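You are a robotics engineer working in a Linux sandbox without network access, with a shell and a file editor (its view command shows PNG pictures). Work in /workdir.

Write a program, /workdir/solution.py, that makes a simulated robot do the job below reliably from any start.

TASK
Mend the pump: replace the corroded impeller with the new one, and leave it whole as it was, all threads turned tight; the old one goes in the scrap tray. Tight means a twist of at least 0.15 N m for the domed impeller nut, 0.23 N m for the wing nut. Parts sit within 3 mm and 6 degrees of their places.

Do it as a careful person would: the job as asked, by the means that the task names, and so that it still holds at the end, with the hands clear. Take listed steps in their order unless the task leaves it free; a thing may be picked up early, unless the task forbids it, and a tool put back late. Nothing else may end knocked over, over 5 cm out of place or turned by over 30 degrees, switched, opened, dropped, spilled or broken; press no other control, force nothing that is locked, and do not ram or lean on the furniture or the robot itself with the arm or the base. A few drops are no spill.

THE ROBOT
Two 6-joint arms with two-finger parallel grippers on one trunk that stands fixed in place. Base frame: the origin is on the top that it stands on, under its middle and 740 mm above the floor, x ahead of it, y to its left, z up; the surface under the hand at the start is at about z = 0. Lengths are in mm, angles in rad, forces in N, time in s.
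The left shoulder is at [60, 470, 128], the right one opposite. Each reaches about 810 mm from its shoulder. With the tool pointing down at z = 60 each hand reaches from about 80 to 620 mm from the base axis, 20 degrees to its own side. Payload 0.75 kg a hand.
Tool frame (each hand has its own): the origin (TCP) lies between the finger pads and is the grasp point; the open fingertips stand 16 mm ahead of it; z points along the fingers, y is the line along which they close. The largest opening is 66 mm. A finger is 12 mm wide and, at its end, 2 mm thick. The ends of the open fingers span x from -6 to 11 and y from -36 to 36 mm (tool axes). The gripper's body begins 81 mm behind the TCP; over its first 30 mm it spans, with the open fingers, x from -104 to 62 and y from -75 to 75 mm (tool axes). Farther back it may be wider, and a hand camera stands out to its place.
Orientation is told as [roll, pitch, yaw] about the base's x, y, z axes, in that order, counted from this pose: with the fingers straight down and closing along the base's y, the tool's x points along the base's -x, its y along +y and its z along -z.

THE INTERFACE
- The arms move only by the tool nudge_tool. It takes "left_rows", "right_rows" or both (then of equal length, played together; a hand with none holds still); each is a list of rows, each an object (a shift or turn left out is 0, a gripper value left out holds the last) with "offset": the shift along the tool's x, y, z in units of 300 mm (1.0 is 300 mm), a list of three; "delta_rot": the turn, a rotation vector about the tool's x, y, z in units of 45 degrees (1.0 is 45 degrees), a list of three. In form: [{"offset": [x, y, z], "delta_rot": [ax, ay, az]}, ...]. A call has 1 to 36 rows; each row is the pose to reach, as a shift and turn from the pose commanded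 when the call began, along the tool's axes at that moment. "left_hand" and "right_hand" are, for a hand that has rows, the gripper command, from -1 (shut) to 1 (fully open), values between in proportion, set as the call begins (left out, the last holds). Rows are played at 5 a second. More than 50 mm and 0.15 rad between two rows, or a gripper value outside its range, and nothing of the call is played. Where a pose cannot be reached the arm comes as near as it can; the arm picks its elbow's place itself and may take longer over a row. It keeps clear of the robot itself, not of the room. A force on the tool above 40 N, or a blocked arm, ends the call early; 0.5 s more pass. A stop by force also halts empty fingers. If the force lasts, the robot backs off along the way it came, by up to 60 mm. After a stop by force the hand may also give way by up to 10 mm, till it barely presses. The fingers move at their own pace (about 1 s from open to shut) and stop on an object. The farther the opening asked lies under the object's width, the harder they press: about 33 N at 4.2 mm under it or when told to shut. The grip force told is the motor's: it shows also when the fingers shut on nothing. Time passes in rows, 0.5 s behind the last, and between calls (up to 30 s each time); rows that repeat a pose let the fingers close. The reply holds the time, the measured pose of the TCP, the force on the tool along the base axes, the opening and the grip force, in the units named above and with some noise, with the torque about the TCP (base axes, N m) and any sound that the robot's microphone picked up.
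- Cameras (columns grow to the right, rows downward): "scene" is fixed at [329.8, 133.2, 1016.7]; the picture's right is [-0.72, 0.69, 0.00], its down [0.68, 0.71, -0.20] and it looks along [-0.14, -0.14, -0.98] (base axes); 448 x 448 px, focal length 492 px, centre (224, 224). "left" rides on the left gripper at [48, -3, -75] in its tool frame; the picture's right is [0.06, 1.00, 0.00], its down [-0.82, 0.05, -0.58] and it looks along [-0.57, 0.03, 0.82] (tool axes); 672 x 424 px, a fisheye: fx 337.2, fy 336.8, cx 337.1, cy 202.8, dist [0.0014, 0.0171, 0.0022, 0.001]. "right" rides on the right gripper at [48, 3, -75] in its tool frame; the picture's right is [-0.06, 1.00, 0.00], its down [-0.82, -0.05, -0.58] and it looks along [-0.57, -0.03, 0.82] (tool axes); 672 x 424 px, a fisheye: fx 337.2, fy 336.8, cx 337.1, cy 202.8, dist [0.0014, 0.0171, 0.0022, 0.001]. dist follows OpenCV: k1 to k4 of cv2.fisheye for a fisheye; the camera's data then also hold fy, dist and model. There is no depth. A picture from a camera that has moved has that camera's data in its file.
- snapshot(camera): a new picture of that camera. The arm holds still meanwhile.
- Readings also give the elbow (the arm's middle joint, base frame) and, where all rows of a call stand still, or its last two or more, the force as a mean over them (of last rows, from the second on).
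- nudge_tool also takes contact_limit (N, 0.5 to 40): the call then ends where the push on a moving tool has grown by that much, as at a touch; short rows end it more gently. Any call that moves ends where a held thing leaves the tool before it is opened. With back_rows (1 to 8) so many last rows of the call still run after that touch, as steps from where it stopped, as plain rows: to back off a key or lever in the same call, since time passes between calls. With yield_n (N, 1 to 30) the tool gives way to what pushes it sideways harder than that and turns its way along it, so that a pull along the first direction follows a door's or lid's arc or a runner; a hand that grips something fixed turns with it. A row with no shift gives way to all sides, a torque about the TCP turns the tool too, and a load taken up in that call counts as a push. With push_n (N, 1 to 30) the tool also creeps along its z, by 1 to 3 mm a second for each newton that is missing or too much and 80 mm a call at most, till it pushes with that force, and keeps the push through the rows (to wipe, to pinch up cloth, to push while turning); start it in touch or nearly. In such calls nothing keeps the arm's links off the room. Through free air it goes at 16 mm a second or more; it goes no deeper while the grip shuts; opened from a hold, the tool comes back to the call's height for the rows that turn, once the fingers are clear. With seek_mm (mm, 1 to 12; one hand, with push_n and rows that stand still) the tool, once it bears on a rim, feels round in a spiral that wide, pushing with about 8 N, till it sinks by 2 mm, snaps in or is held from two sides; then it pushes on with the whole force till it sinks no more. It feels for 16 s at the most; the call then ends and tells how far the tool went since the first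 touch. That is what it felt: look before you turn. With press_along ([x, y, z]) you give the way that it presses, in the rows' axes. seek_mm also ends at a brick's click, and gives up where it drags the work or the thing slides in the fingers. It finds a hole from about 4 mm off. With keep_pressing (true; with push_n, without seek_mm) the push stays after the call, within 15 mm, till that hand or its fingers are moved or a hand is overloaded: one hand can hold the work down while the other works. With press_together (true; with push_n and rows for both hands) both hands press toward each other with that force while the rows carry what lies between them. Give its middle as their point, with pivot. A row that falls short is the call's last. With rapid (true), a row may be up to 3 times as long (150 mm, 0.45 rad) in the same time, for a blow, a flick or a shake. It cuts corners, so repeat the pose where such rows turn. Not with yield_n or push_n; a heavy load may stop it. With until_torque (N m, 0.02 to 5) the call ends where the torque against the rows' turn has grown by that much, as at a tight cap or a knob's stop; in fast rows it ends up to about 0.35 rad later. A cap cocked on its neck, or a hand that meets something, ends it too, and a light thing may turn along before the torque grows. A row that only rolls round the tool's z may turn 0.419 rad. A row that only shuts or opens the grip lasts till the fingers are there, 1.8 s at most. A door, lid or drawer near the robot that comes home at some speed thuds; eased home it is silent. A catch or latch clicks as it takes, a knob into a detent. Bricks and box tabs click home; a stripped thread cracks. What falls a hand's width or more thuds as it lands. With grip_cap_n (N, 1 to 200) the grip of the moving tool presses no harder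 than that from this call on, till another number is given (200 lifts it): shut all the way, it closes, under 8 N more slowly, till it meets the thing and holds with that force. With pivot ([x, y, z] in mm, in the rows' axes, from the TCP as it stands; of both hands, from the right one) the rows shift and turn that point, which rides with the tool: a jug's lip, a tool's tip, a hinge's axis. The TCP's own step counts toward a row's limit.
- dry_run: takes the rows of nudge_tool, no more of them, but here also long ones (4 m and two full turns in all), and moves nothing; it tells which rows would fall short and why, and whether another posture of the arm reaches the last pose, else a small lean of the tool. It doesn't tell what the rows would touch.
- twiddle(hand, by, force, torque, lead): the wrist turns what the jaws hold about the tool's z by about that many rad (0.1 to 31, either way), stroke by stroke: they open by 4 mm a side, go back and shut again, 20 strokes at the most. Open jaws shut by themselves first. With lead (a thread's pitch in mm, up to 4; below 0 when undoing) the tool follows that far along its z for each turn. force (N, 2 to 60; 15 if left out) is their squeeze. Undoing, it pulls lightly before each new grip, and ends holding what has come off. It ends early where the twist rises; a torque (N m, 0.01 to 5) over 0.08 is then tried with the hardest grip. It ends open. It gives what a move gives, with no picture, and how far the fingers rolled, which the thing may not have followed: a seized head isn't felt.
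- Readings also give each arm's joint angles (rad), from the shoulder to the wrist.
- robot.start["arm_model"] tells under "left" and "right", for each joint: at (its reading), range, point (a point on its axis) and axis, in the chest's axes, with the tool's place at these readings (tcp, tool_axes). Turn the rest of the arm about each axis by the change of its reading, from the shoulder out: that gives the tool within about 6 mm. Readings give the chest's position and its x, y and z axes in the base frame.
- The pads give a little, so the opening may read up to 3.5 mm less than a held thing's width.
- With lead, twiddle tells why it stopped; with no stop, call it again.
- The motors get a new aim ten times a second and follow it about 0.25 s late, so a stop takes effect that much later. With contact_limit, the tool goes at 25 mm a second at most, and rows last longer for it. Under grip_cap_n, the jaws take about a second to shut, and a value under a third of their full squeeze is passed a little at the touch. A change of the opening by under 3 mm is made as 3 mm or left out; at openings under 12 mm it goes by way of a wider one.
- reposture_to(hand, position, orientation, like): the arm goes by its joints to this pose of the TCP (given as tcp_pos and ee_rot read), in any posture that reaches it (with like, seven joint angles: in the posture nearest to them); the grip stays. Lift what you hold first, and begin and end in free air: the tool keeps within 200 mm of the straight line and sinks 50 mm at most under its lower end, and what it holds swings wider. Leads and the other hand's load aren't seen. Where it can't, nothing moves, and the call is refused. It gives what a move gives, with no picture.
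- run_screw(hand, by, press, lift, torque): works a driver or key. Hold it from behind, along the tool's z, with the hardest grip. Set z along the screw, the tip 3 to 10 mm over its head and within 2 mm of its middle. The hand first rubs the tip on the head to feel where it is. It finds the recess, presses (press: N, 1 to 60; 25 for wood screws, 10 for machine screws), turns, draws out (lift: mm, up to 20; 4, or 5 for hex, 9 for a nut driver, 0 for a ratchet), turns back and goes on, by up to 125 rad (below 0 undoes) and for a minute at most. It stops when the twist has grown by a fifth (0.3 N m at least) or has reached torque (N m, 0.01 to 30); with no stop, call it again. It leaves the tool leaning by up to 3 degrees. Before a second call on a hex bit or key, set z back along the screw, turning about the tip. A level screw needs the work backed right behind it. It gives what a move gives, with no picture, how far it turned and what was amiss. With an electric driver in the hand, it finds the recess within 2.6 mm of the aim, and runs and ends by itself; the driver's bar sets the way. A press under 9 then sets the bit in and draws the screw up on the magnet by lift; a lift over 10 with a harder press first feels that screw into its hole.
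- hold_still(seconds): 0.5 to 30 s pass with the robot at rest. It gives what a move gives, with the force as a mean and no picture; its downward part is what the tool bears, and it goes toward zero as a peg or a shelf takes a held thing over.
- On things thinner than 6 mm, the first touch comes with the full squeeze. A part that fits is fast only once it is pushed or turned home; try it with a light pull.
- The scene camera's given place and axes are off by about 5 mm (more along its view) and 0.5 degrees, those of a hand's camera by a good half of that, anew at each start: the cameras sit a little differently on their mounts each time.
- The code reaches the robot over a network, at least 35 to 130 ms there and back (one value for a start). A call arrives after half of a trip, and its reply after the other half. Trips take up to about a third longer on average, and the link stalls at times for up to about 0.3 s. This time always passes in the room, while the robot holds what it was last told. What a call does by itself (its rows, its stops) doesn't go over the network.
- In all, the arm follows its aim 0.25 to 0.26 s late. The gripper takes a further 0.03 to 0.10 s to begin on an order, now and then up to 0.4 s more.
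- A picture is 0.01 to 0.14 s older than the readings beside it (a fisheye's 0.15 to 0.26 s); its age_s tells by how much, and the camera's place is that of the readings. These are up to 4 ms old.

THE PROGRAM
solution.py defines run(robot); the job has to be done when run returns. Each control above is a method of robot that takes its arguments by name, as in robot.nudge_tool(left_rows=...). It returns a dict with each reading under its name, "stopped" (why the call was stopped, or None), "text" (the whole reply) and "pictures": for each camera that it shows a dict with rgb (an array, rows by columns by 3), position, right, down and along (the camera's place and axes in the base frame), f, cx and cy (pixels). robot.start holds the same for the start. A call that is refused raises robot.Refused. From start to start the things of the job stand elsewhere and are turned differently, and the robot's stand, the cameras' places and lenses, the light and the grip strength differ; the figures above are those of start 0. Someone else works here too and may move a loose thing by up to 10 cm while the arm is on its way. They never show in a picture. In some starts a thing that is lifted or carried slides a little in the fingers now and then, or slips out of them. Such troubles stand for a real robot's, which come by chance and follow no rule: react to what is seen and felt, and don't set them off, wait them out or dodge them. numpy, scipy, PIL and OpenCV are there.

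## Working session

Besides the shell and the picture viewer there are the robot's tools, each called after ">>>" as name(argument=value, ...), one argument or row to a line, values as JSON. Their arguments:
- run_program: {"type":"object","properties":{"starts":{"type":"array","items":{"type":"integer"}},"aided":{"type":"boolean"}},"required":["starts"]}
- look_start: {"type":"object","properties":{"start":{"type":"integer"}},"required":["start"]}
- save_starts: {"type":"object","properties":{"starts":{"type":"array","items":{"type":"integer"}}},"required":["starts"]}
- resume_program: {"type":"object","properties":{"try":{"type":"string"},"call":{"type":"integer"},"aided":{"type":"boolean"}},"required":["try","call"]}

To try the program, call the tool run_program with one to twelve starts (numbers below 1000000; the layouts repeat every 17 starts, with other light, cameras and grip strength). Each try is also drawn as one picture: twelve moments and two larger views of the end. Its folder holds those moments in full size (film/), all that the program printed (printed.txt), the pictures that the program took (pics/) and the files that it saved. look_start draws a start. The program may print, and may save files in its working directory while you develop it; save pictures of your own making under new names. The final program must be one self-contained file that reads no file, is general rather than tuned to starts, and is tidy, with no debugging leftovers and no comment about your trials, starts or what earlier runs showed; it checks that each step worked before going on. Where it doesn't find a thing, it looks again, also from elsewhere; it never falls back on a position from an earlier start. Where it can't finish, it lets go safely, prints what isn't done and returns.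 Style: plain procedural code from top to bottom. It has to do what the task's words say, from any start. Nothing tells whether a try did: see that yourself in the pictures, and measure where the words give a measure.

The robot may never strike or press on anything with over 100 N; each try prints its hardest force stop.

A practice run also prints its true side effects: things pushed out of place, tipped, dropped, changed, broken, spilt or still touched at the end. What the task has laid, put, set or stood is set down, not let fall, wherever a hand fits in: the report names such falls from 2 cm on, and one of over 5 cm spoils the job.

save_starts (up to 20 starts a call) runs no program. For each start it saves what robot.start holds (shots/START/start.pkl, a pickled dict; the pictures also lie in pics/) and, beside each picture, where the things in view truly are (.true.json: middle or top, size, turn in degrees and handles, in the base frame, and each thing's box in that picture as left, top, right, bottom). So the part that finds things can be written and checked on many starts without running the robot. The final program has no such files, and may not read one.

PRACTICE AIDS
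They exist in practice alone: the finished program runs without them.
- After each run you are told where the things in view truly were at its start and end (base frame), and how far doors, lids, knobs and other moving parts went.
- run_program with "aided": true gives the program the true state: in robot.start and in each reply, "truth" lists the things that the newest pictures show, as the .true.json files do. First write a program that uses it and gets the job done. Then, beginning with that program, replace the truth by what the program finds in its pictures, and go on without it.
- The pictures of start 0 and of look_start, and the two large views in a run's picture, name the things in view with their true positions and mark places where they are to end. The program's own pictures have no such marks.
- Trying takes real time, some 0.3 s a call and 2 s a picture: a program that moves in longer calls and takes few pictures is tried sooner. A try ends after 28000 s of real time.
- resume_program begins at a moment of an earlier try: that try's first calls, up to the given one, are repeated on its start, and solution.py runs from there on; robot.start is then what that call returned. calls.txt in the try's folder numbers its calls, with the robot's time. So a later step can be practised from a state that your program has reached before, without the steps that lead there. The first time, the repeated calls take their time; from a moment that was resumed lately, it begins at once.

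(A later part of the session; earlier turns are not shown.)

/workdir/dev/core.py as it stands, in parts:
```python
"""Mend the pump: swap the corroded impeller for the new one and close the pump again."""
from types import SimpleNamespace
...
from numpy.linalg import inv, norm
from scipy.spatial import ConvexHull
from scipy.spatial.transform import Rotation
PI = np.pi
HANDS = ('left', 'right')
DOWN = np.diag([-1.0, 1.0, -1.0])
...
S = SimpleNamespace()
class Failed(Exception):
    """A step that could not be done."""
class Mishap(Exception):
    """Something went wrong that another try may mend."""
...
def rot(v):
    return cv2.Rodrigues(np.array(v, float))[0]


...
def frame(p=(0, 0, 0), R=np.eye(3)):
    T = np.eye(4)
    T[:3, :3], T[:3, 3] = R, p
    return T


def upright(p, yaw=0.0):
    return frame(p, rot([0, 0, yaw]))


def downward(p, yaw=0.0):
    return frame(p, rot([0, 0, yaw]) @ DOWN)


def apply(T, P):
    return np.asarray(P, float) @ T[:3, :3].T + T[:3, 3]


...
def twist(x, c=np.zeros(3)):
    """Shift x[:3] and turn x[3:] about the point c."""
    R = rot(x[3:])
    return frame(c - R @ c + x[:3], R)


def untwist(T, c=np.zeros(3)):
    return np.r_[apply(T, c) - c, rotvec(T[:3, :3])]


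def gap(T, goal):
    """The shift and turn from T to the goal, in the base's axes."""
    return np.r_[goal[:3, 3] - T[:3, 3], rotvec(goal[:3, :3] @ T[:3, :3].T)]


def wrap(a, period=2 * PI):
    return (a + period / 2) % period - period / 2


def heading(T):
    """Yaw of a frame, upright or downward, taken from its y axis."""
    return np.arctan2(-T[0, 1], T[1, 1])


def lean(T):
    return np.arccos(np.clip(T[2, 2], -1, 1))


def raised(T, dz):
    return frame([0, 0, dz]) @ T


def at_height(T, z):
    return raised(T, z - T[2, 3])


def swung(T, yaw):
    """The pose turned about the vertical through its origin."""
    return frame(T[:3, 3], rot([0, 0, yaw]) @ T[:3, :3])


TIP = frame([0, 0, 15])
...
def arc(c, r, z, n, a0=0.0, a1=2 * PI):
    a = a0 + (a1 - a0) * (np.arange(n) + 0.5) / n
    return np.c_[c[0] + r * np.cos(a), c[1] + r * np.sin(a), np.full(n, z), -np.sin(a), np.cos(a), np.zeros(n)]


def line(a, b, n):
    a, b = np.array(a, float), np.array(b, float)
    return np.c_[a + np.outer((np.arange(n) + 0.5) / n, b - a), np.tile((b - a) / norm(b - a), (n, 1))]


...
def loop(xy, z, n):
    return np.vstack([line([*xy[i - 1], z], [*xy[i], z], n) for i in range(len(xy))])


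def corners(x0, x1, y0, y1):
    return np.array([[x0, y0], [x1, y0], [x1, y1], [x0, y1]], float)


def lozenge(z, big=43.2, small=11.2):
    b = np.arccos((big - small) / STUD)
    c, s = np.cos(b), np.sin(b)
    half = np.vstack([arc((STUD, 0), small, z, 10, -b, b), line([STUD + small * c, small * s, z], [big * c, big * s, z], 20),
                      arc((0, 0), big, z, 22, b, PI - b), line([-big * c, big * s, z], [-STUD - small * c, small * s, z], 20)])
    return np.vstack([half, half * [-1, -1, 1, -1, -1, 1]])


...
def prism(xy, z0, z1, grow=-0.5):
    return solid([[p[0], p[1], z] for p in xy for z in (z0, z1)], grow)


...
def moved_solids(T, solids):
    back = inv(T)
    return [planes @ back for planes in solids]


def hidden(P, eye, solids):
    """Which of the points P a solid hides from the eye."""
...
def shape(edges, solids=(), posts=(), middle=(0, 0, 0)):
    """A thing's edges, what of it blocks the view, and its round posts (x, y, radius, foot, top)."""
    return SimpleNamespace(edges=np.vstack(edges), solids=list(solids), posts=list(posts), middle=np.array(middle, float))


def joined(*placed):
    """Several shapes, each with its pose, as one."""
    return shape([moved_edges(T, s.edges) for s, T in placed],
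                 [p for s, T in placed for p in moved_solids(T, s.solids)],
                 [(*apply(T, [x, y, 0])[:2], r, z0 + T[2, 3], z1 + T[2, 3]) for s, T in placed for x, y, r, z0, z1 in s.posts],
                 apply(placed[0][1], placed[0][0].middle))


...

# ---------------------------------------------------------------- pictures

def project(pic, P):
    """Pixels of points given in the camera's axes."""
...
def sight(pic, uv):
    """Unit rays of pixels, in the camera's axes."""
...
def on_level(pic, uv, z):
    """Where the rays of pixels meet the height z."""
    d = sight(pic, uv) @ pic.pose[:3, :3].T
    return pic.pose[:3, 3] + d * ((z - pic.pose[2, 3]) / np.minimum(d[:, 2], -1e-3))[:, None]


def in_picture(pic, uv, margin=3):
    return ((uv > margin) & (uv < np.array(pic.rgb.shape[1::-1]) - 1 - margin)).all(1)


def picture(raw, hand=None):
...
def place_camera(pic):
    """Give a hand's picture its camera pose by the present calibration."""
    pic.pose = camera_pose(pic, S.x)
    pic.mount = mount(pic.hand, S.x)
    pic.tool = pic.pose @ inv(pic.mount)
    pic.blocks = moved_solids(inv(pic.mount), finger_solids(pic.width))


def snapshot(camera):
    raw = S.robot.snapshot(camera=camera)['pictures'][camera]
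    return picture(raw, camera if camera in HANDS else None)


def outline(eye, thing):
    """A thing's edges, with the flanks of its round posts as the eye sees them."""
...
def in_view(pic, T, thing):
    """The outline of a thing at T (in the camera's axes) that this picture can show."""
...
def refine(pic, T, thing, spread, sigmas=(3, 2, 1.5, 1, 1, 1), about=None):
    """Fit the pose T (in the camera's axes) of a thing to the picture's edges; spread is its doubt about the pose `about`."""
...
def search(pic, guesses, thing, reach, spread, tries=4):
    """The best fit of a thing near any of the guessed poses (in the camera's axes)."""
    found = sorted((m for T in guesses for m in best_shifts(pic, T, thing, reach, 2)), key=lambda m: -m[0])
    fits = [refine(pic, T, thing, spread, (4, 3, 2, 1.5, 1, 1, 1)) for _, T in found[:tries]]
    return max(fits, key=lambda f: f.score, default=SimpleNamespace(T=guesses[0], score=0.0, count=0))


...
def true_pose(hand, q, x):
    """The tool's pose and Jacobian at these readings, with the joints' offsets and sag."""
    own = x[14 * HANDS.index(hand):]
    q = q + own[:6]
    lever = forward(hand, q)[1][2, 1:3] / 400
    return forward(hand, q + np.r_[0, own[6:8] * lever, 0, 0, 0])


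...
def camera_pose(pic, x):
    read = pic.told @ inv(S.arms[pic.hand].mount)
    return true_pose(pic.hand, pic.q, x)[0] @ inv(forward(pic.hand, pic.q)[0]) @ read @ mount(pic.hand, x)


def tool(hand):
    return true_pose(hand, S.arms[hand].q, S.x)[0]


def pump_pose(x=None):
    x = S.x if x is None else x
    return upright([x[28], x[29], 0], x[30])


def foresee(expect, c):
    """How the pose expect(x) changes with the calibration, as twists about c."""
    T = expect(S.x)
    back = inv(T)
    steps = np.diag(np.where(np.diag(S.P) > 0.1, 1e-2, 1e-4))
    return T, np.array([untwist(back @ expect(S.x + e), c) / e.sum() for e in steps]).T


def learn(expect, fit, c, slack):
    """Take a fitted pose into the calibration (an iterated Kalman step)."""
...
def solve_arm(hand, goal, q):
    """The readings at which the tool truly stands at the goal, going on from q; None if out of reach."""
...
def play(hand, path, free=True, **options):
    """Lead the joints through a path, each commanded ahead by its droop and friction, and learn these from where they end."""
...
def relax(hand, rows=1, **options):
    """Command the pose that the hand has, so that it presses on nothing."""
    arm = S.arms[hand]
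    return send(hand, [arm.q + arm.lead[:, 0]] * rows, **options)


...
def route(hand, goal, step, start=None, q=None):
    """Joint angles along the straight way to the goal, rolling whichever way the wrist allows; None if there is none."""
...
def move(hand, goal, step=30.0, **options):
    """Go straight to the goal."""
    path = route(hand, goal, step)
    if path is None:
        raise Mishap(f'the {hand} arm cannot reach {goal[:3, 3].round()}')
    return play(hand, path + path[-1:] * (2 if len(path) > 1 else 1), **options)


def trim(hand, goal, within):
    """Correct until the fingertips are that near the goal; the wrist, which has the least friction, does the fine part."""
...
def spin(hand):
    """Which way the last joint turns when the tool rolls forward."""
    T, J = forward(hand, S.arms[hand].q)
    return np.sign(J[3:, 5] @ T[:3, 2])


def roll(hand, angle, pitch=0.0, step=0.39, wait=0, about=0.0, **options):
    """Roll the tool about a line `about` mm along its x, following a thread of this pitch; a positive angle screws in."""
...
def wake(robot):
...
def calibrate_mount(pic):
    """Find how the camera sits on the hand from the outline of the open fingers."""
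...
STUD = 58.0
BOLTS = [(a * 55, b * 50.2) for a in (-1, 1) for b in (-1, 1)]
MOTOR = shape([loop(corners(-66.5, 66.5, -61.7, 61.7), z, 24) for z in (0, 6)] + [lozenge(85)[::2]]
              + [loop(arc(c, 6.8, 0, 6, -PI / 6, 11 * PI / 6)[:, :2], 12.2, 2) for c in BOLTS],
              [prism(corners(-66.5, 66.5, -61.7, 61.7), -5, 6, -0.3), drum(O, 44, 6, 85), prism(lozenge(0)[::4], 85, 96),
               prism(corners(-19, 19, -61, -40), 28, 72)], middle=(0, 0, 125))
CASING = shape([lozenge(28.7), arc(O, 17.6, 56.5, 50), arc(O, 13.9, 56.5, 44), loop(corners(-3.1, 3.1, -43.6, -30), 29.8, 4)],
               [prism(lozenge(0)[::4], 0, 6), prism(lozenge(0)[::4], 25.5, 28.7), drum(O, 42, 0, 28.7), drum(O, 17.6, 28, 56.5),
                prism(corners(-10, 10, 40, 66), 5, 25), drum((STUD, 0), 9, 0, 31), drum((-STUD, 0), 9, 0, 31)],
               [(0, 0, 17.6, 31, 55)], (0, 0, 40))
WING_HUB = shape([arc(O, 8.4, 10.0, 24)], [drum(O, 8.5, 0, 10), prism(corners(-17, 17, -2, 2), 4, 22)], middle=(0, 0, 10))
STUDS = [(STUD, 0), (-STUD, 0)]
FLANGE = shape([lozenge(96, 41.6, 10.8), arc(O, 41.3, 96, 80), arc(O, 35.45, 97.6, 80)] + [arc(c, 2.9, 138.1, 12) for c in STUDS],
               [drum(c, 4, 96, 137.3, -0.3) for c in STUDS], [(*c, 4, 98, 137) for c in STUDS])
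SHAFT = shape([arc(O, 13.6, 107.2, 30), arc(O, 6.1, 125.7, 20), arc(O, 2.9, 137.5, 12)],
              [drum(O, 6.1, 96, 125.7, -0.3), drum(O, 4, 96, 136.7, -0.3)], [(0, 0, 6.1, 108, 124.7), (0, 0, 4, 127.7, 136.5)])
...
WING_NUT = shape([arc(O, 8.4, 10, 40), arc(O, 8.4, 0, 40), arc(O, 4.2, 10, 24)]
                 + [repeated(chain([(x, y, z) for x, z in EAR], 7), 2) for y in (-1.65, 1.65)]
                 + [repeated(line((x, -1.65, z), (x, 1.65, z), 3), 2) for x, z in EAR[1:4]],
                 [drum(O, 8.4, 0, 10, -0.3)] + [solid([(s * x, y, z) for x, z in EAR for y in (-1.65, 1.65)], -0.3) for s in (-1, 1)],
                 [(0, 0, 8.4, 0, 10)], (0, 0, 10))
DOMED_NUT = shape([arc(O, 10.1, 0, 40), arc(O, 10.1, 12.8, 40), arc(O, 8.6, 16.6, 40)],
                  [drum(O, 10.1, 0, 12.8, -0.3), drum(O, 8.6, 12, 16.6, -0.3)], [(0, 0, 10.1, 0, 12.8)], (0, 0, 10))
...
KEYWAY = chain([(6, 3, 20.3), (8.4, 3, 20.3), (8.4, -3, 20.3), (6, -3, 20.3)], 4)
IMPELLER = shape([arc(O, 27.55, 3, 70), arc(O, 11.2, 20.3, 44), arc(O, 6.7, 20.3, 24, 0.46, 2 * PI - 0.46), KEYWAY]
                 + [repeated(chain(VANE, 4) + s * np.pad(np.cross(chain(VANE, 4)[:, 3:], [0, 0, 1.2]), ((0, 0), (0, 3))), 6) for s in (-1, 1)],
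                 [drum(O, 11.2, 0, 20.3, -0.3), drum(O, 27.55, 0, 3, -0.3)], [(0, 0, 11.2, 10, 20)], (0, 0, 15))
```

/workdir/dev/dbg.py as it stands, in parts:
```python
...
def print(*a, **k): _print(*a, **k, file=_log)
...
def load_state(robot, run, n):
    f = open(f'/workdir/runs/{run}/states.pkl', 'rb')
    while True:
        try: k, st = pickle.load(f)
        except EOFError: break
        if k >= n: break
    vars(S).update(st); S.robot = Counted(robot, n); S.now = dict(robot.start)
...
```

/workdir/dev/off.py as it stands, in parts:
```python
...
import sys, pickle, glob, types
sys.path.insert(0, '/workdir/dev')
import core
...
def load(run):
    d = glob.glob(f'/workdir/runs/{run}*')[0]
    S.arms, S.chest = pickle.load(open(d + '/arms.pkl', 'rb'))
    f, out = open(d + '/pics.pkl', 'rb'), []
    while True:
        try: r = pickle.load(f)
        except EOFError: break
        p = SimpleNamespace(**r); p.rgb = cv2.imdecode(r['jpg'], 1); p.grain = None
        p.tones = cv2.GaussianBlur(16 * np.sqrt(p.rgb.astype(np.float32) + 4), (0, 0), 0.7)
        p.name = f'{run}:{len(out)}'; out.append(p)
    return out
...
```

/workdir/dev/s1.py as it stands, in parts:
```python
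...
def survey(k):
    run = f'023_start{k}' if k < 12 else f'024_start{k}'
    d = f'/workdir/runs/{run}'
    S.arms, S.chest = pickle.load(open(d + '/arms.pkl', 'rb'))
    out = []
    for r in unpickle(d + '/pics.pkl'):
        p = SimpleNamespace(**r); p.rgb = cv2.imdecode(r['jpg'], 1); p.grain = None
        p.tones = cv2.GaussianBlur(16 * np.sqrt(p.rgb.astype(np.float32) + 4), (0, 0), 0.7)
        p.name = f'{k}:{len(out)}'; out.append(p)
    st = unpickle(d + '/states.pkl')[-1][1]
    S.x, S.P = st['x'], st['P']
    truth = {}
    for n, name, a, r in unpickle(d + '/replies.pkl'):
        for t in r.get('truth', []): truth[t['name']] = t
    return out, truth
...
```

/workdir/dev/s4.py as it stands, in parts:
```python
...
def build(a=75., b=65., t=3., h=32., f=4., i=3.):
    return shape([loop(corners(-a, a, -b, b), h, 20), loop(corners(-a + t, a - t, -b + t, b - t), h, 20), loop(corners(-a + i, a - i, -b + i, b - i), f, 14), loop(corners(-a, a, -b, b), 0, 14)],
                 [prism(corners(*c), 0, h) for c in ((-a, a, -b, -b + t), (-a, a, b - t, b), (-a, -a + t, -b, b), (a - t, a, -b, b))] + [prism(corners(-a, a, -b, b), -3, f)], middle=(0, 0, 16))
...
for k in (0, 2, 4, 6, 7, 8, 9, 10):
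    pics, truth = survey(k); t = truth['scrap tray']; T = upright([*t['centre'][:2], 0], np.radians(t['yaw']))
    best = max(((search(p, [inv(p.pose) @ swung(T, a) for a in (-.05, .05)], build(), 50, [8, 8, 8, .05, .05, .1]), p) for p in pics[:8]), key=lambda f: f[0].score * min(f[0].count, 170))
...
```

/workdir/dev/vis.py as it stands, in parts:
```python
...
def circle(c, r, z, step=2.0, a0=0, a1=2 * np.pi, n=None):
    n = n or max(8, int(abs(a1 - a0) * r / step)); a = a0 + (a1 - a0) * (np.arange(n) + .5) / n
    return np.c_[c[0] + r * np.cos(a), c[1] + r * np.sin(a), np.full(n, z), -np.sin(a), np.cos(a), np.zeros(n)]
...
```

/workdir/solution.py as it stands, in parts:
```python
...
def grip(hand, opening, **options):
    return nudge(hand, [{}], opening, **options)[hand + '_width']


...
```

View /tmp/m.png

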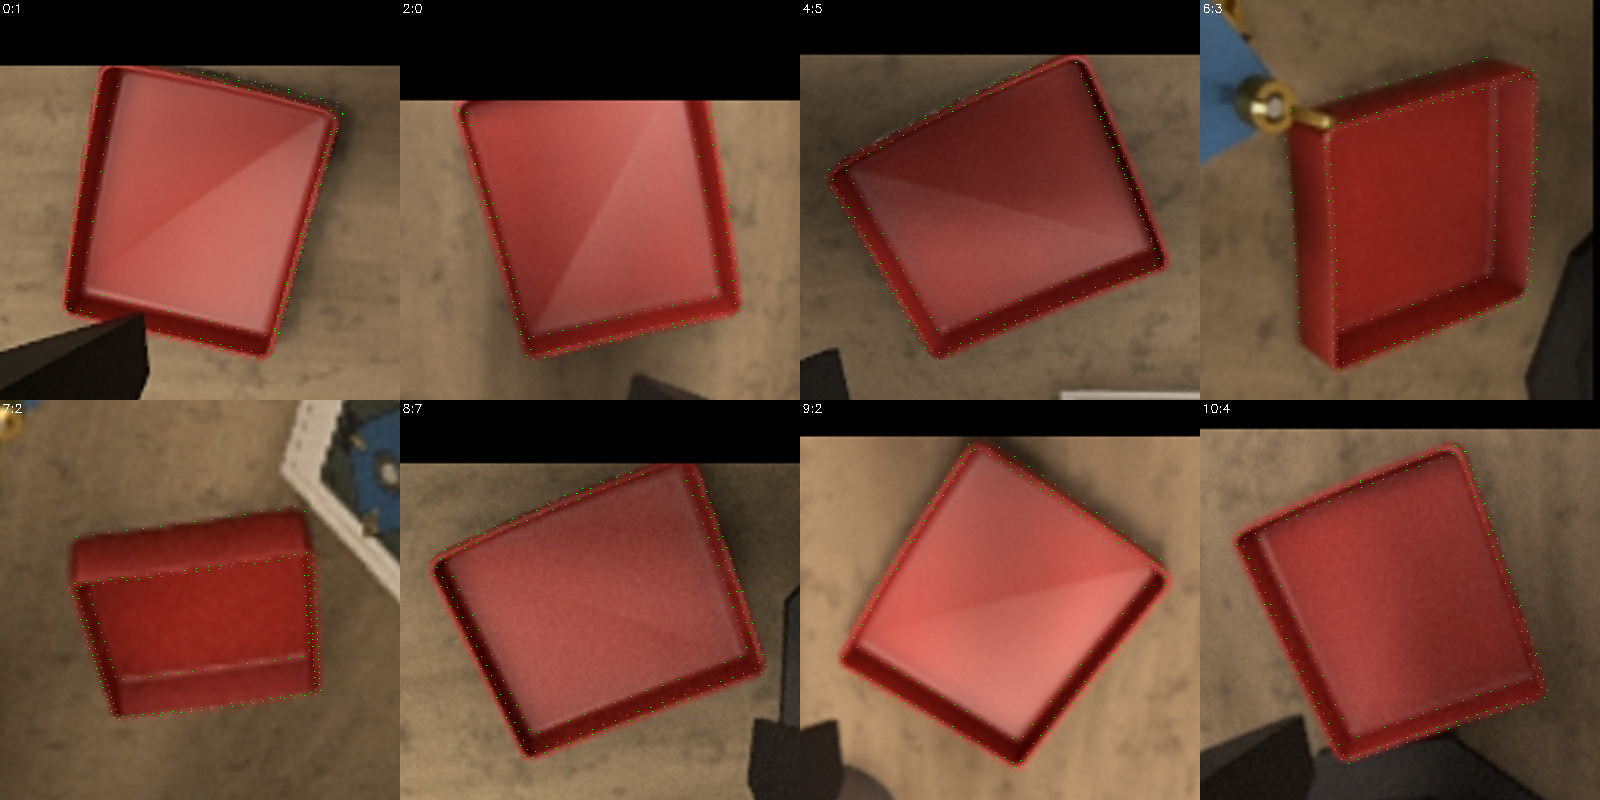

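```bash
cd /workdir; cat > dev/main.py <<'E'
BORE = shape([KEYWAY, KEYWAY, arc(O, 6.7, 20.3, 24, 0.46, 2 * PI - 0.46)], middle=(0, 0, 20))
TRAY = shape([loop(corners(-75, 75, -65, 65), z, 18) for z in (0, 32)] + [loop(corners(-72, 72, -62, 62), z, 18) for z in (4, 32)],
             [prism(corners(*c), 0, 32) for c in ((-75, 75, -65, -62), (-75, 75, 62, 65), (-75, -72, -65, 65), (72, 75, -65, 65))]
             + [prism(corners(-75, 75, -65, 65), -3, 4)], middle=(0, 0, 16))
MARK = np.array([(x, y, 29.8) for x in (-1, 0, 1) for y in (-40, -37, -34)])
PITCH = 1.25
THREAD = 12 * PI
STUD_TOP = 138.0
PAD = 13.5


def bulk(*posts):
    """Points on the flanks and tops of upright posts (x, y, radius, height), to keep clear of."""
    rings = []
    for x, y, r, top in posts:
        rings += [((x, y), r, z) for z in np.linspace(0, top, int(top / 15) + 2)] + [((x, y), s, top) for s in np.arange(r, 0, -12)]
    return np.vstack([arc(c, r, z, int(r / 1.6) + 4)[:, :3] for c, r, z in rings])


MOTOR_BULK = np.vstack([bulk((0, 0, 48, 97), (0, -48, 22, 73), *[(0.8 * x, 0.8 * y, 30, 13) for x, y in BOLTS]), lozenge(96)[::3, :3]]
                       + [line((x, 0, 96), (x, 0, STUD_TOP + 3), 8)[:, :3] for x in (-STUD - 4, 0, STUD + 4)])


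def list_things():
    """What is known of each thing. It is pinched `pinch` above its foot, `ahead` along the tool's x; `period` is the turn after which it looks alike."""
    def thing(name, seat=None, mounted=True, **kind):
        return SimpleNamespace(name=name, seat=seat, mounted=mounted, T=None, hand=None, held=None, lost=False, left=0.0, **kind)
    any_way = np.arange(24) * PI / 12
    wing = dict(shape=WING_NUT, colour='brass', area=330, bulk=bulk((0, 0, 17, 22)), room=42, period=PI, threaded=True,
                pinch=5.5, ahead=0.0, width=15.7, opening=41, yaws=(0, PI), tilts=(0,))
    impeller = dict(shape=IMPELLER, area=2200, bulk=bulk((0, 0, 28, 10), (0, 0, 11, 20)), room=48, period=PI / 3, threaded=False,
                    pinch=17.0, ahead=3.0, width=22.3, opening=42, yaws=any_way, tilts=(0, -0.2, 0.2, -0.36, 0.36))
    S.wings = [thing('wing nut', (x, 0, 127), **wing) for x, _ in STUDS]
    S.casing = thing('casing', (0, 0, 96), shape=CASING, colour='blue', area=8000, room=82, period=PI, threaded=False,
                     bulk=bulk((0, 0, 44, 29), (0, 0, 18, 57), (0, 55, 12, 25), *[(*c, 12, 31) for c in STUDS]),
                     pinch=37.5, ahead=2.5, width=35.3, opening=55, yaws=(-PI / 2, PI / 2, 0, PI), tilts=(0, -0.2, 0.2))
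    S.dome = thing('domed nut', (0, 0, 127), shape=DOMED_NUT, colour='grey', area=380, bulk=bulk((0, 0, 10, 19)), room=42, period=0.1,
                   threaded=True, pinch=6.3, ahead=0.0, width=18.6, opening=35, yaws=any_way, tilts=(0,))
    S.old = thing('corroded impeller', (0, 0, 107), colour='green', **impeller)
    S.new = thing('new impeller', (0, 0, 107), False, colour='brass', **impeller)
    S.tray = thing('scrap tray', None, False, shape=TRAY, colour='red', area=17000, room=110, period=PI,
                   bulk=np.vstack([TRAY.edges[:, :3], bulk((0, 0, 50, 4))]))
    S.things = [*S.wings, S.casing, S.dome, S.old, S.new, S.tray]
    S.clutter, S.wood, S.main = np.zeros((0, 3)), {}, None


def load(hand):
    return next((part for part in S.things if part.hand == hand), None)


def seat(part, above=0.0):
    return pump_pose() @ frame(np.add(part.seat, [0, 0, above]))


def where(part):
    """A thing's pose: in a hand, on the pump (a nut has `left` radians to go to its seat) or where it was last seen."""
    if part.hand:
        return tool(part.hand) @ part.held
    return seat(part, np.clip(part.left, 0, THREAD) * PITCH / (2 * PI)) if part.mounted else part.T


def pump_shape():
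    """The pump as it now stands."""
    pieces = [(MOTOR, frame())]
    if S.casing.mounted:
        pieces += [(CASING, frame(S.casing.seat))] + [(WING_HUB, inv(pump_pose()) @ where(nut)) for nut in S.wings if nut.mounted]
    else:
        pieces += [(FLANGE, frame())] + [(SHAFT, frame())] * (not S.old.mounted and not S.new.mounted)
    return joined(*pieces)


# ---------------------------------------------------------------- seeing

def look_up(pic, image, P):
    """The image's values where the picture shows the points P, and which of them it shows."""
    C = apply(inv(pic.pose), P)
    uv = project(pic, C)
    shown = in_picture(pic, uv) & (C[:, 2] > 0) & ~hidden(C, np.zeros(3), pic.blocks)
    u, v = np.where(shown[:, None], uv, 0).round().astype(int).T
    return image[v, u], shown


def grid(x0, x1, y0, y1, step=10):
    x, y = np.mgrid[x0:x1:step, y0:y1:step]
    return np.dstack([x, y, 0 * x]).astype(float)


def tints(pic):
    """Red over green, green over blue, and brightness, as logarithms."""
    if pic.tints is None:
        red, green, blue = cv2.split(np.log(cv2.GaussianBlur(pic.rgb.astype(np.float32), (0, 0), 1.2) + 6))
        pic.tints = np.dstack([red - green, green - blue, green])
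    return pic.tints


def learn_wood(pics):
    """The bench's tint in each camera, from which all colours are counted."""
    for camera in {pic.hand for pic in pics}:
        samples = [look_up(pic, tints(pic), grid(40, 280, -380, 380).reshape(-1, 3)) for pic in pics if pic.hand == camera]
        S.wood[camera] = np.median(np.vstack([values[shown] for values, shown in samples]), 0)


def coloured(pic, colour):
    red, yellow, light = cv2.split(tints(pic) - S.wood[pic.hand])
    masks = {'blue': red + yellow < -0.6, 'red': red > 0.35, 'brass': (yellow > 0.22) & (red < 0.35) | (pic.rgb[..., 0] > 250),
             'green': (red < -0.16) & (yellow > -0.2), 'grey': (red + yellow < -0.14) & (red + yellow > -0.6)}
    return (masks[colour] if colour in masks else ~np.any([*masks.values(), light < -1.4], 0)).astype(np.uint8)


def blobs(pic, colour, area, z):
    """Where patches of this colour and of about this area lie, if they are at the height z."""
    mask = coloured(pic, colour)
    v, u = np.mgrid[0:mask.shape[0]:4, 0:mask.shape[1]:4]
    fingers = hidden(300 * sight(pic, np.c_[u.ravel(), v.ravel()] + 1.5), np.zeros(3), pic.blocks).reshape(u.shape)
    mask = mask * cv2.resize(np.uint8(~fingers), mask.shape[::-1], interpolation=cv2.INTER_NEAREST)
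    _, _, stats, middles = cv2.connectedComponentsWithStats(cv2.morphologyEx(mask, cv2.MORPH_CLOSE, np.ones((3, 3))))
    P = on_level(pic, middles, z)
    size = stats[:, 4] * (norm(P - pic.pose[:3, 3], axis=1) / pic.f[0]) ** 2 / area
    return P[(size > 0.35) & (size < 2.2) & (stats[:, 4] > 40) & (np.abs(P[:, 0] - 150) < 400) & (np.abs(P[:, 1]) < 560)]


def fit_near(pic, thing, poses, reach, spread, tries=4):
    """The best fit of a shape near any of these poses, with its own pose in the base frame."""
    fit = search(pic, [inv(pic.pose) @ T for T in poses], thing, reach, spread, tries)
    fit.pose = pic.pose @ fit.T
    return fit


def levelled(T, thing):
    return upright(apply(T, thing.middle) - thing.middle, heading(T))


def see_pump(pic):
    """Fit the pump in a hand's picture and learn from it how that arm and the pump stand to each other."""
    own, blocks = 14 * HANDS.index(pic.hand), pic.blocks
    S.P[own:own + 8, own:own + 8] += 6e-4 ** 2 * np.eye(8)
    thing, slack = pump_shape(), np.array([0.5, 0.5, 0.4, 0.003, 0.003, 0.003])
    expect = lambda x: inv(camera_pose(pic, x)) @ pump_pose(x)
    T, H = foresee(expect, thing.middle)
    spread = H @ S.P @ H.T + np.diag(np.square(2 * slack))
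    doubt = np.sqrt(np.diag(spread))
    reach = int(np.clip(3 * doubt[:3].max() * pic.f[0] / norm(apply(T, thing.middle)), 12, 70))
    turns = (0,) if doubt[5] < 0.015 else doubt[5] * np.array([-1.8, -0.6, 0.6, 1.8])
    fit = search(pic, [T @ twist(np.array([0, 0, 0, 0, 0, a]), thing.middle) for a in turns], thing, reach, spread, 2 * len(turns))
    miss = untwist(inv(T) @ fit.T, thing.middle)
    if fit.score < 0.45 or fit.count < 60 or miss @ np.linalg.solve(spread, miss) > 40:
        return False
    learn(expect, fit, thing.middle, slack)
    place_camera(pic)
    pic.blocks = blocks
    return True


def marked_side(pics, T):
    """The casing's pose T or its half turn, whichever has the yellow mark in the right place."""
    yellow = []
    for pose in (T, swung(T, PI)):
        samples = [look_up(pic, tints(pic)[..., 1], apply(pose, MARK)) for pic in pics]
        yellow.append(max([values[shown].mean() for values, shown in samples if shown.any()], default=0.3))
    return T if yellow[0] >= yellow[1] else swung(T, PI)


def keyed_side(pic, T):
    """Of the six poses in which the impeller's vanes look alike, the one that puts the keyway where the picture has it."""
    poses = [T @ upright([0, 0, 0], k * PI / 3) for k in range(6)]
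    return max(poses, key=lambda pose: refine(pic, inv(pic.pose) @ pose, BORE, [0.2] * 3 + [0.005] * 3, (1, 1)).score)


def find_pump(pics):
    fits = [(fit_near(pic, pump_shape(), [upright([*p[:2], 0], a) for a in np.arange(0, PI, 0.2)], 30, [10, 10, 10, 0.05, 0.05, 0.1]), pic)
            for pic in pics for p in blobs(pic, 'blue', 10000, 105)]
    fits.sort(key=lambda f: -f[0].score * min(f[0].count, 250))
    if not fits or fits[0][0].score < 0.5:
        return False
    S.x[28:31] = *apply(fits[0][0].pose, [0, 0, 110])[:2], heading(fits[0][0].pose)
    seen = [pic for _, pic in fits if see_pump(pic)]
    for pic in pics:
        place_camera(pic)
    S.x[30] = heading(marked_side(seen, seat(S.casing)))
    return {pic.hand for pic in seen} == set(HANDS)


def find(thing, pics):
    """Find a thing on the bench by its colour and outline."""
    others = [(where(other)[:2, 3], 0.45 * other.room) for other in S.things
              if other not in (thing, S.tray) and not other.lost and not other.hand and where(other) is not None]
    fits = [fit_near(pic, thing.shape, [upright([*p[:2], 0], a) for a in np.arange(0, thing.period, 0.22)],
                     int(0.3 * thing.room), [8, 8, 4, 0.02, 0.02, 0.12])
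            for pic in pics for p in blobs(pic, thing.colour, thing.area, thing.shape.middle[2])
            if all(norm(p[:2] - c) > r for c, r in others)]
    fit = max(fits, key=lambda f: f.score * min(f.count, 120), default=None)
    if fit and fit.score > 0.42:
        thing.T = at_height(levelled(fit.pose, thing.shape), 0)
        return True
    return False


def see_on_bench(pic, thing, wide=False):
    """Fit a thing near where it is thought to stand."""
    turns = np.arange(0, thing.period, 0.18) if wide else (0,)
    fit = fit_near(pic, thing.shape, [swung(thing.T, a) for a in turns], 40 if wide else 24, [4, 4, 2.5, 0.012, 0.012, 0.1])
    if fit.score < 0.45:
        return False
    thing.T = levelled(fit.pose, thing.shape)
    if wide and thing is S.new:
        thing.T = levelled(keyed_side(pic, fit.pose), thing.shape)
    if wide and thing is S.casing:
        thing.T = raised(marked_side([pic], thing.T), 0)
    return True


def look(hand):
    """A picture from a hand, which also shows anew how its load sits in the fingers."""
    pic, part = snapshot(hand), load(hand)
    if part:
        pinch = np.array([part.ahead, 0, PAD])
        fit = fit_near(pic, part.shape, [pic.tool @ part.held], 14, [2, 2, 2, 0.02, 0.02, 0.04], 2)
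        slid = fit_near(pic, part.shape, [pic.tool @ twist(np.array([0, 0, dz, 0, a, 0]), pinch) @ part.held
                                          for dz in (0, 4) for a in (-0.3, -0.12, 0, 0.12, 0.3)], 36, [4, 4, 4, 0.1, 0.1, 0.1])
        fit = slid if slid.score > fit.score + 0.04 else fit
        if fit.score > 0.35:
            part.held = inv(pic.tool) @ fit.pose
        pic.blocks += moved_solids(inv(pic.mount) @ part.held, part.shape.solids)
    return pic


# ---------------------------------------------------------------- room to move

def shoulder(hand):
    return apply(S.chest, S.arms[hand].points[1])


def bearing(hand, p):
    d = p[:2] - shoulder(hand)[:2]
    return np.arctan2(d[1], d[0])


def stretch(hand, T):
    """How much of the arm's length a pose of the tool takes."""
    arm = S.arms[hand]
    length = norm(arm.points[2] - arm.points[1]) + norm(arm.points[4] - arm.points[2])
    return norm(apply(T @ inv(arm.tool), arm.points[4]) - shoulder(hand)) / length


def robot_bulk():
    """The trunk's foot and leaning mast, and the feet of the arms."""
    mast = [arc((-15 - 0.322 * (z - 137), 0), 22, z, 12)[:, :3] for z in range(137, 480, 15)]
    feet = [(*shoulder(hand)[:2], r, top) for hand in HANDS for r, top in ((105, 30), (60, 170))]
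    return np.vstack([bulk((0, 0, 45, 110), (-5, 0, 30, 140), *feet), *mast])


def map_bench(pics):
    """Note what else stands on the bench: where no picture shows it bare. The wider a thing's foot, the taller it is taken to be."""
    cells = grid(-300, 560, -520, 521)
    taken = np.ones(cells.shape[:2], bool)
    for pic in pics:
        bare, shown = look_up(pic, cv2.erode(coloured(pic, 'bare'), np.ones((5, 5))), cells.reshape(-1, 3))
        taken &= ~(shown & (bare > 0)).reshape(taken.shape)
    S.clutter = np.zeros((0, 3))
    taken &= cKDTree(obstacles()[:, :2]).query(cells[..., :2])[0] > 22
    taken = cv2.morphologyEx(np.uint8(taken), cv2.MORPH_OPEN, np.ones((3, 3)))
    cells[..., 2] = np.minimum(15 + 19 * cv2.distanceTransform(taken, cv2.DIST_L2, 3), 270)
    S.clutter = cells[taken > 0]


def obstacles(*leave_out, pump=True):
    placed = [apply(where(thing), thing.bulk) for thing in S.things
              if thing not in leave_out and not thing.hand and not thing.lost and (pump or not thing.mounted)]
    return np.vstack([S.robot_bulk, S.clutter, *placed] + [apply(pump_pose(), MOTOR_BULK)] * pump)


def distances(T, opening, points):
    """How far each point is from the hand at the pose T, taken as boxes (x from, to; y either way; z from, to)."""
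    side = opening / 2
    boxes = np.array([[-9, 12, side + 10, -3, 16], [-17, 18, side + 20, -28, -3], [-24, 21, side + 31, -78, -28], [-30, 32, 76, -100, -78],
                      [-118, -30, 28, -140, -88], [32, 64, 10, -100, -70], [-35, 35, 35, -230, -100]])
    x0, x1, y1, z0, z1 = boxes.T[..., None]
    x, y, z = apply(inv(T), points[norm(points[:, :2] - T[:2, 3], axis=1) < 200]).T
    return np.sqrt((x - np.clip(x, x0, x1)) ** 2 + (y - np.clip(y, -y1, y1)) ** 2 + (z - np.clip(z, z0, z1)) ** 2).min(0)


def clearance(T, opening, points):
    return distances(T, opening, points).min(initial=30)


def tall_clutter():
    """The cells of clutter that may belong to something tall."""
    tall = S.clutter[S.clutter[:, 2] > 90, :2]
    return S.clutter[cKDTree(tall).query(S.clutter[:, :2])[0] < 60] if len(tall) else S.clutter[:0]


def level(part=None):
    """The height at which the TCP passes over the pump with this part."""
    return (168 if S.casing.mounted else 160) + PAD + (part.pinch if part else 5)


def unease(hand, T, part, points, walls):
    """How badly a pose suits a hand that comes down to it with this part; infinite where it cannot be taken."""
    reach = max(stretch(hand, T), stretch(hand, at_height(T, level(part))))
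    wound = abs(wrap(heading(T) - bearing(hand, T[:3, 3])))
    if reach > 0.975 or wound > 2.75:
        return np.inf
    room = min(clearance(raised(T, dz), part.opening, points) for dz in (0, 30))
    crowding = np.count_nonzero(distances(T, part.opening, walls * [1, 1, 0] + [0, 0, T[2, 3] + 95]) < 15)
    return np.inf if room < 4 else 0.003 * (30 - room) ** 2 + 0.05 * crowding + 20 * max(reach - 0.88, 0) + 0.1 * wound


def home(hand):
    return downward(shoulder(hand) * [1, 0.85, 0] + [250, 0, 320])


def within_reach(hand, T):
    start = home(hand)
    q = solve_arm(hand, start, S.arms[hand].at)
    return q is not None and route(hand, T, 60, start, q) is not None


def travel(hand, goal, opening=None):
    """Go up, across and down to the goal, clear of everything; the other hand makes way first."""
    other = HANDS[1 - HANDS.index(hand)]
    if S.main and norm(tool(other)[:3, 3] - home(other)[:3, 3]) > 40 and norm(goal[:3, 3] - home(hand)[:3, 3]) > 1:
        travel(other, home(other))
    start, part = tool(hand), load(hand)
    options = {} if opening is None or part else {'opening': opening}
    miss = gap(start, goal)
    if norm(miss[:2]) < 20 and norm(miss[3:]) < 0.2:
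        return move(hand, goal, 15, **options)
    points = obstacles(pump=False) if S.main else S.robot_bulk
    for more, outward in ((0, None), (0, 40), (35, None), (35, 80), (70, None)):
        up, over = (at_height(T, max(T[2, 3], level(part) + more)) for T in (start, goal))
        half = frame((up[:3, 3] + over[:3, 3]) / 2 + [outward or 0, 0, 0], up[:3, :3])
        path, at = [S.arms[hand].q], start
        for stop in [up] + [half] * bool(outward) + [over, goal]:
            leg = route(hand, stop, 35, at, path[-1])
            if leg is None or stop is not up and stop is not goal and any(
                    clearance(true_pose(hand, q, S.x)[0], 66, points) < 5 for q in leg[::2]):
                break
            path, at = path + (leg + leg[-1:]) * bool(norm(gap(at, stop)) > 1e-6), stop
        else:
            return play(hand, path[1:] + path[-1:], **options)
    raise Mishap(f'the {hand} hand finds no clear way to {goal[:3, 3].round()}')


def free_spot(part, hands):
    """A piece of bare bench near the pump, in reach of these hands, with room for the part and for the gripper."""
    points = obstacles(part)
    if S.casing.mounted and part is not S.casing:
        points = np.vstack([points, bulk((*free_spot(S.casing, hands)[:2], 70, 30))])
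    ground = np.vstack([arc(pump_pose()[:2, 3], 200, 0, 16)[:, :2], *[shoulder(hand)[:2] for hand in HANDS], apply(S.tray.T, TRAY.edges[:, :3])[:, :2]])
    cells = grid(-100, 450, -450, 451).reshape(-1, 3)
    edges = ConvexHull(ground).equations
    cells = cells[(cells[:, :2] @ edges[:, :2].T + edges[:, 2]).max(1) < 25 - 0.6 * part.room]
    spare = cKDTree(points[:, :2]).query(cells[:, :2])[0] - part.room
    head_room = cKDTree(np.vstack([points[points[:, 2] > 80], tall_clutter()])[:, :2]).query(cells[:, :2])[0]
    reach = np.array([norm(cells[:, :2] - shoulder(hand)[:2], axis=1) for hand in hands])
    cost = (norm(cells - pump_pose()[:3, 3], axis=1) / 100 + np.maximum(25 - spare, 0) / 15 + np.maximum(130 - head_room, 0) / 20
            + np.maximum(reach.max(0) - 450, 0) / 30 + np.maximum(230 - reach.min(0), 0) / 30)
    cost[(spare < 0) | (head_room < 60) | (reach.max(0) > 525)] = np.inf
    if not np.isfinite(cost).any():
        raise Failed(f'there is no room to set the {part.name} down')
    return cells[cost.argmin()]


# ---------------------------------------------------------------- looking for things

def look_round(hand, p, z, back=0.0):
    """Pictures four ways round from above the point p, as far as the hand can get there."""
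    yaws = bearing(hand, np.array(p)) + np.array([-0.75, -0.25, 0.25, 0.75]) * PI
    if wrap(heading(tool(hand)) - bearing(hand, tool(hand)[:3, 3])) > 0:
        yaws = yaws[::-1]
    for yaw in yaws:
        try:
            travel(hand, downward([*p[:2], z], yaw) @ frame([back, 0, 0]), 66)
        except Mishap:
            continue
        yield look(hand)


def views(p):
    """Pictures of the bench round the point p from ever more places."""
    hands = sorted(HANDS, key=lambda hand: norm(shoulder(hand)[:2] - p[:2]))
    yield from look_round(hands[0], p, 225, 30)
    for hand in hands:
        yield from look_round(hand, shoulder(hand) * [1, 0.5, 0] + [90, 0, 0], 320)
    yield snapshot('scene')


def inspect(part):
    """Look at a part on the bench from close above, to see exactly how it stands."""
    points, walls = obstacles(part), tall_clutter()
    poses = [(hand, downward([*part.T[:2, 3], part.pinch + 62], yaw)) for hand in HANDS for yaw in np.arange(12) * PI / 6]
    costs = [unease(hand, T, part, points, walls) + stretch(hand, T) for hand, T in poses]
    hand, T = poses[np.argmin(costs)]
    travel(hand, T if np.isfinite(min(costs)) else at_height(T, level()), part.opening)
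    return see_on_bench(look(hand), part, wide=True)


def back_on_pump(pic, part):
    """Whether a part that was let go has come to rest on its stud or shaft."""
    heights = (0, 7.7) if part.threaded else (0,)
    turns = np.arange(0, part.period, 0.25) if part.threaded else (0,)
    fit = fit_near(pic, part.shape, [swung(seat(part, z), a) for z in heights for a in turns], 8, [1, 1, 3, 0.02, 0.02, 0.1])
    off = apply(inv(seat(part)) @ fit.pose, [0, 0, 0])
    if fit.score < 0.5 or norm(off[:2]) > 2.5 or off[2] > heights[-1] + 2.5 or pic.hand is None:
        return False
    part.mounted, part.left = True, max(off[2], 0) * 2 * PI / PITCH * part.threaded
    return True


def hunt(thing):
    """Find a thing that is not where it was thought to be."""
    thing.lost = True
    p = pump_pose()[:3, 3] if thing.T is None else thing.T[:3, 3]
    over_seat = thing.seat is not None and norm(seat(thing)[:2, 3] - p[:2]) < 15
    for pic in views(p):
        if over_seat and back_on_pump(pic, thing) or find(thing, [pic]) and (thing is S.tray or inspect(thing)):
            thing.lost = False
            return
    raise Failed(f'the {thing.name} is nowhere to be seen')


def survey():
    """Calibrate the cameras, find the pump, the tray and the new impeller, and map the bench."""
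    S.robot_bulk = robot_bulk()
    calibrated = {hand: calibrate_mount(picture(S.now['pictures'][hand], hand)) for hand in HANDS}
    for hand in HANDS:
        travel(hand, home(hand))
    pics = [snapshot('scene')]
    for place in ([90, 0, 0], [190, 0, 0]):
        for hand in HANDS:
            for pic in look_round(hand, shoulder(hand) * [1, 0.5, 0] + place, 320):
                calibrated[hand] = calibrated[hand] or calibrate_mount(pic)
                place_camera(pic)
                pics.append(pic)
            travel(hand, home(hand))
        learn_wood(pics)
        if all(calibrated.values()) and find_pump(pics[1:]):
            break
    else:
        raise Failed('the pump was not found')
    S.main = min(HANDS, key=lambda hand: norm(shoulder(hand) - pump_pose()[:3, 3]))
    for thing in (S.tray, S.new):
        thing.lost = not find(thing, pics)
    map_bench(pics)
    if S.tray.lost:
        hunt(S.tray)
    if S.new.lost or not inspect(S.new):
        hunt(S.new)


# ---------------------------------------------------------------- picking and placing

def grasp(part, yaw, tilt):
    """The tool's pose in the frame of a part that it holds."""
    return frame([0, 0, part.pinch], rot([0, 0, yaw]) @ DOWN @ rot([0, tilt, 0])) @ frame([-part.ahead, 0, -PAD])


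def turned_any_way(p):
    return [upright(p, yaw) for yaw in np.arange(12) * PI / 6]


def surroundings(part, T):
    """What the hand has to keep clear of when the part is at T."""
    return obstacles(part, pump=T[2, 3] < 60)


def plan(part, targets, hands):
    """The hand and the hold that best suit the part both where it is and at one of the targets; None if there is none."""
    source, walls = where(part), tall_clutter()
    here, there = surroundings(part, source), surroundings(part, targets[0])
    options = []
    for hand in hands:
        for tilt in part.tilts:
            for rank, yaw in enumerate(part.yaws):
                hold = grasp(part, yaw, tilt)
                cost = unease(hand, source @ hold, part, here, walls) + 2 * abs(tilt) + 0.5 * (part is S.casing) * (rank > 1)
                if np.isfinite(cost):
                    extra, k = min((unease(hand, T @ hold, part, there, walls), k) for k, T in enumerate(targets))
                    options.append((cost + extra, hand, hold, targets[k]))
    for cost, hand, hold, target in sorted(options, key=lambda option: option[0])[:20]:
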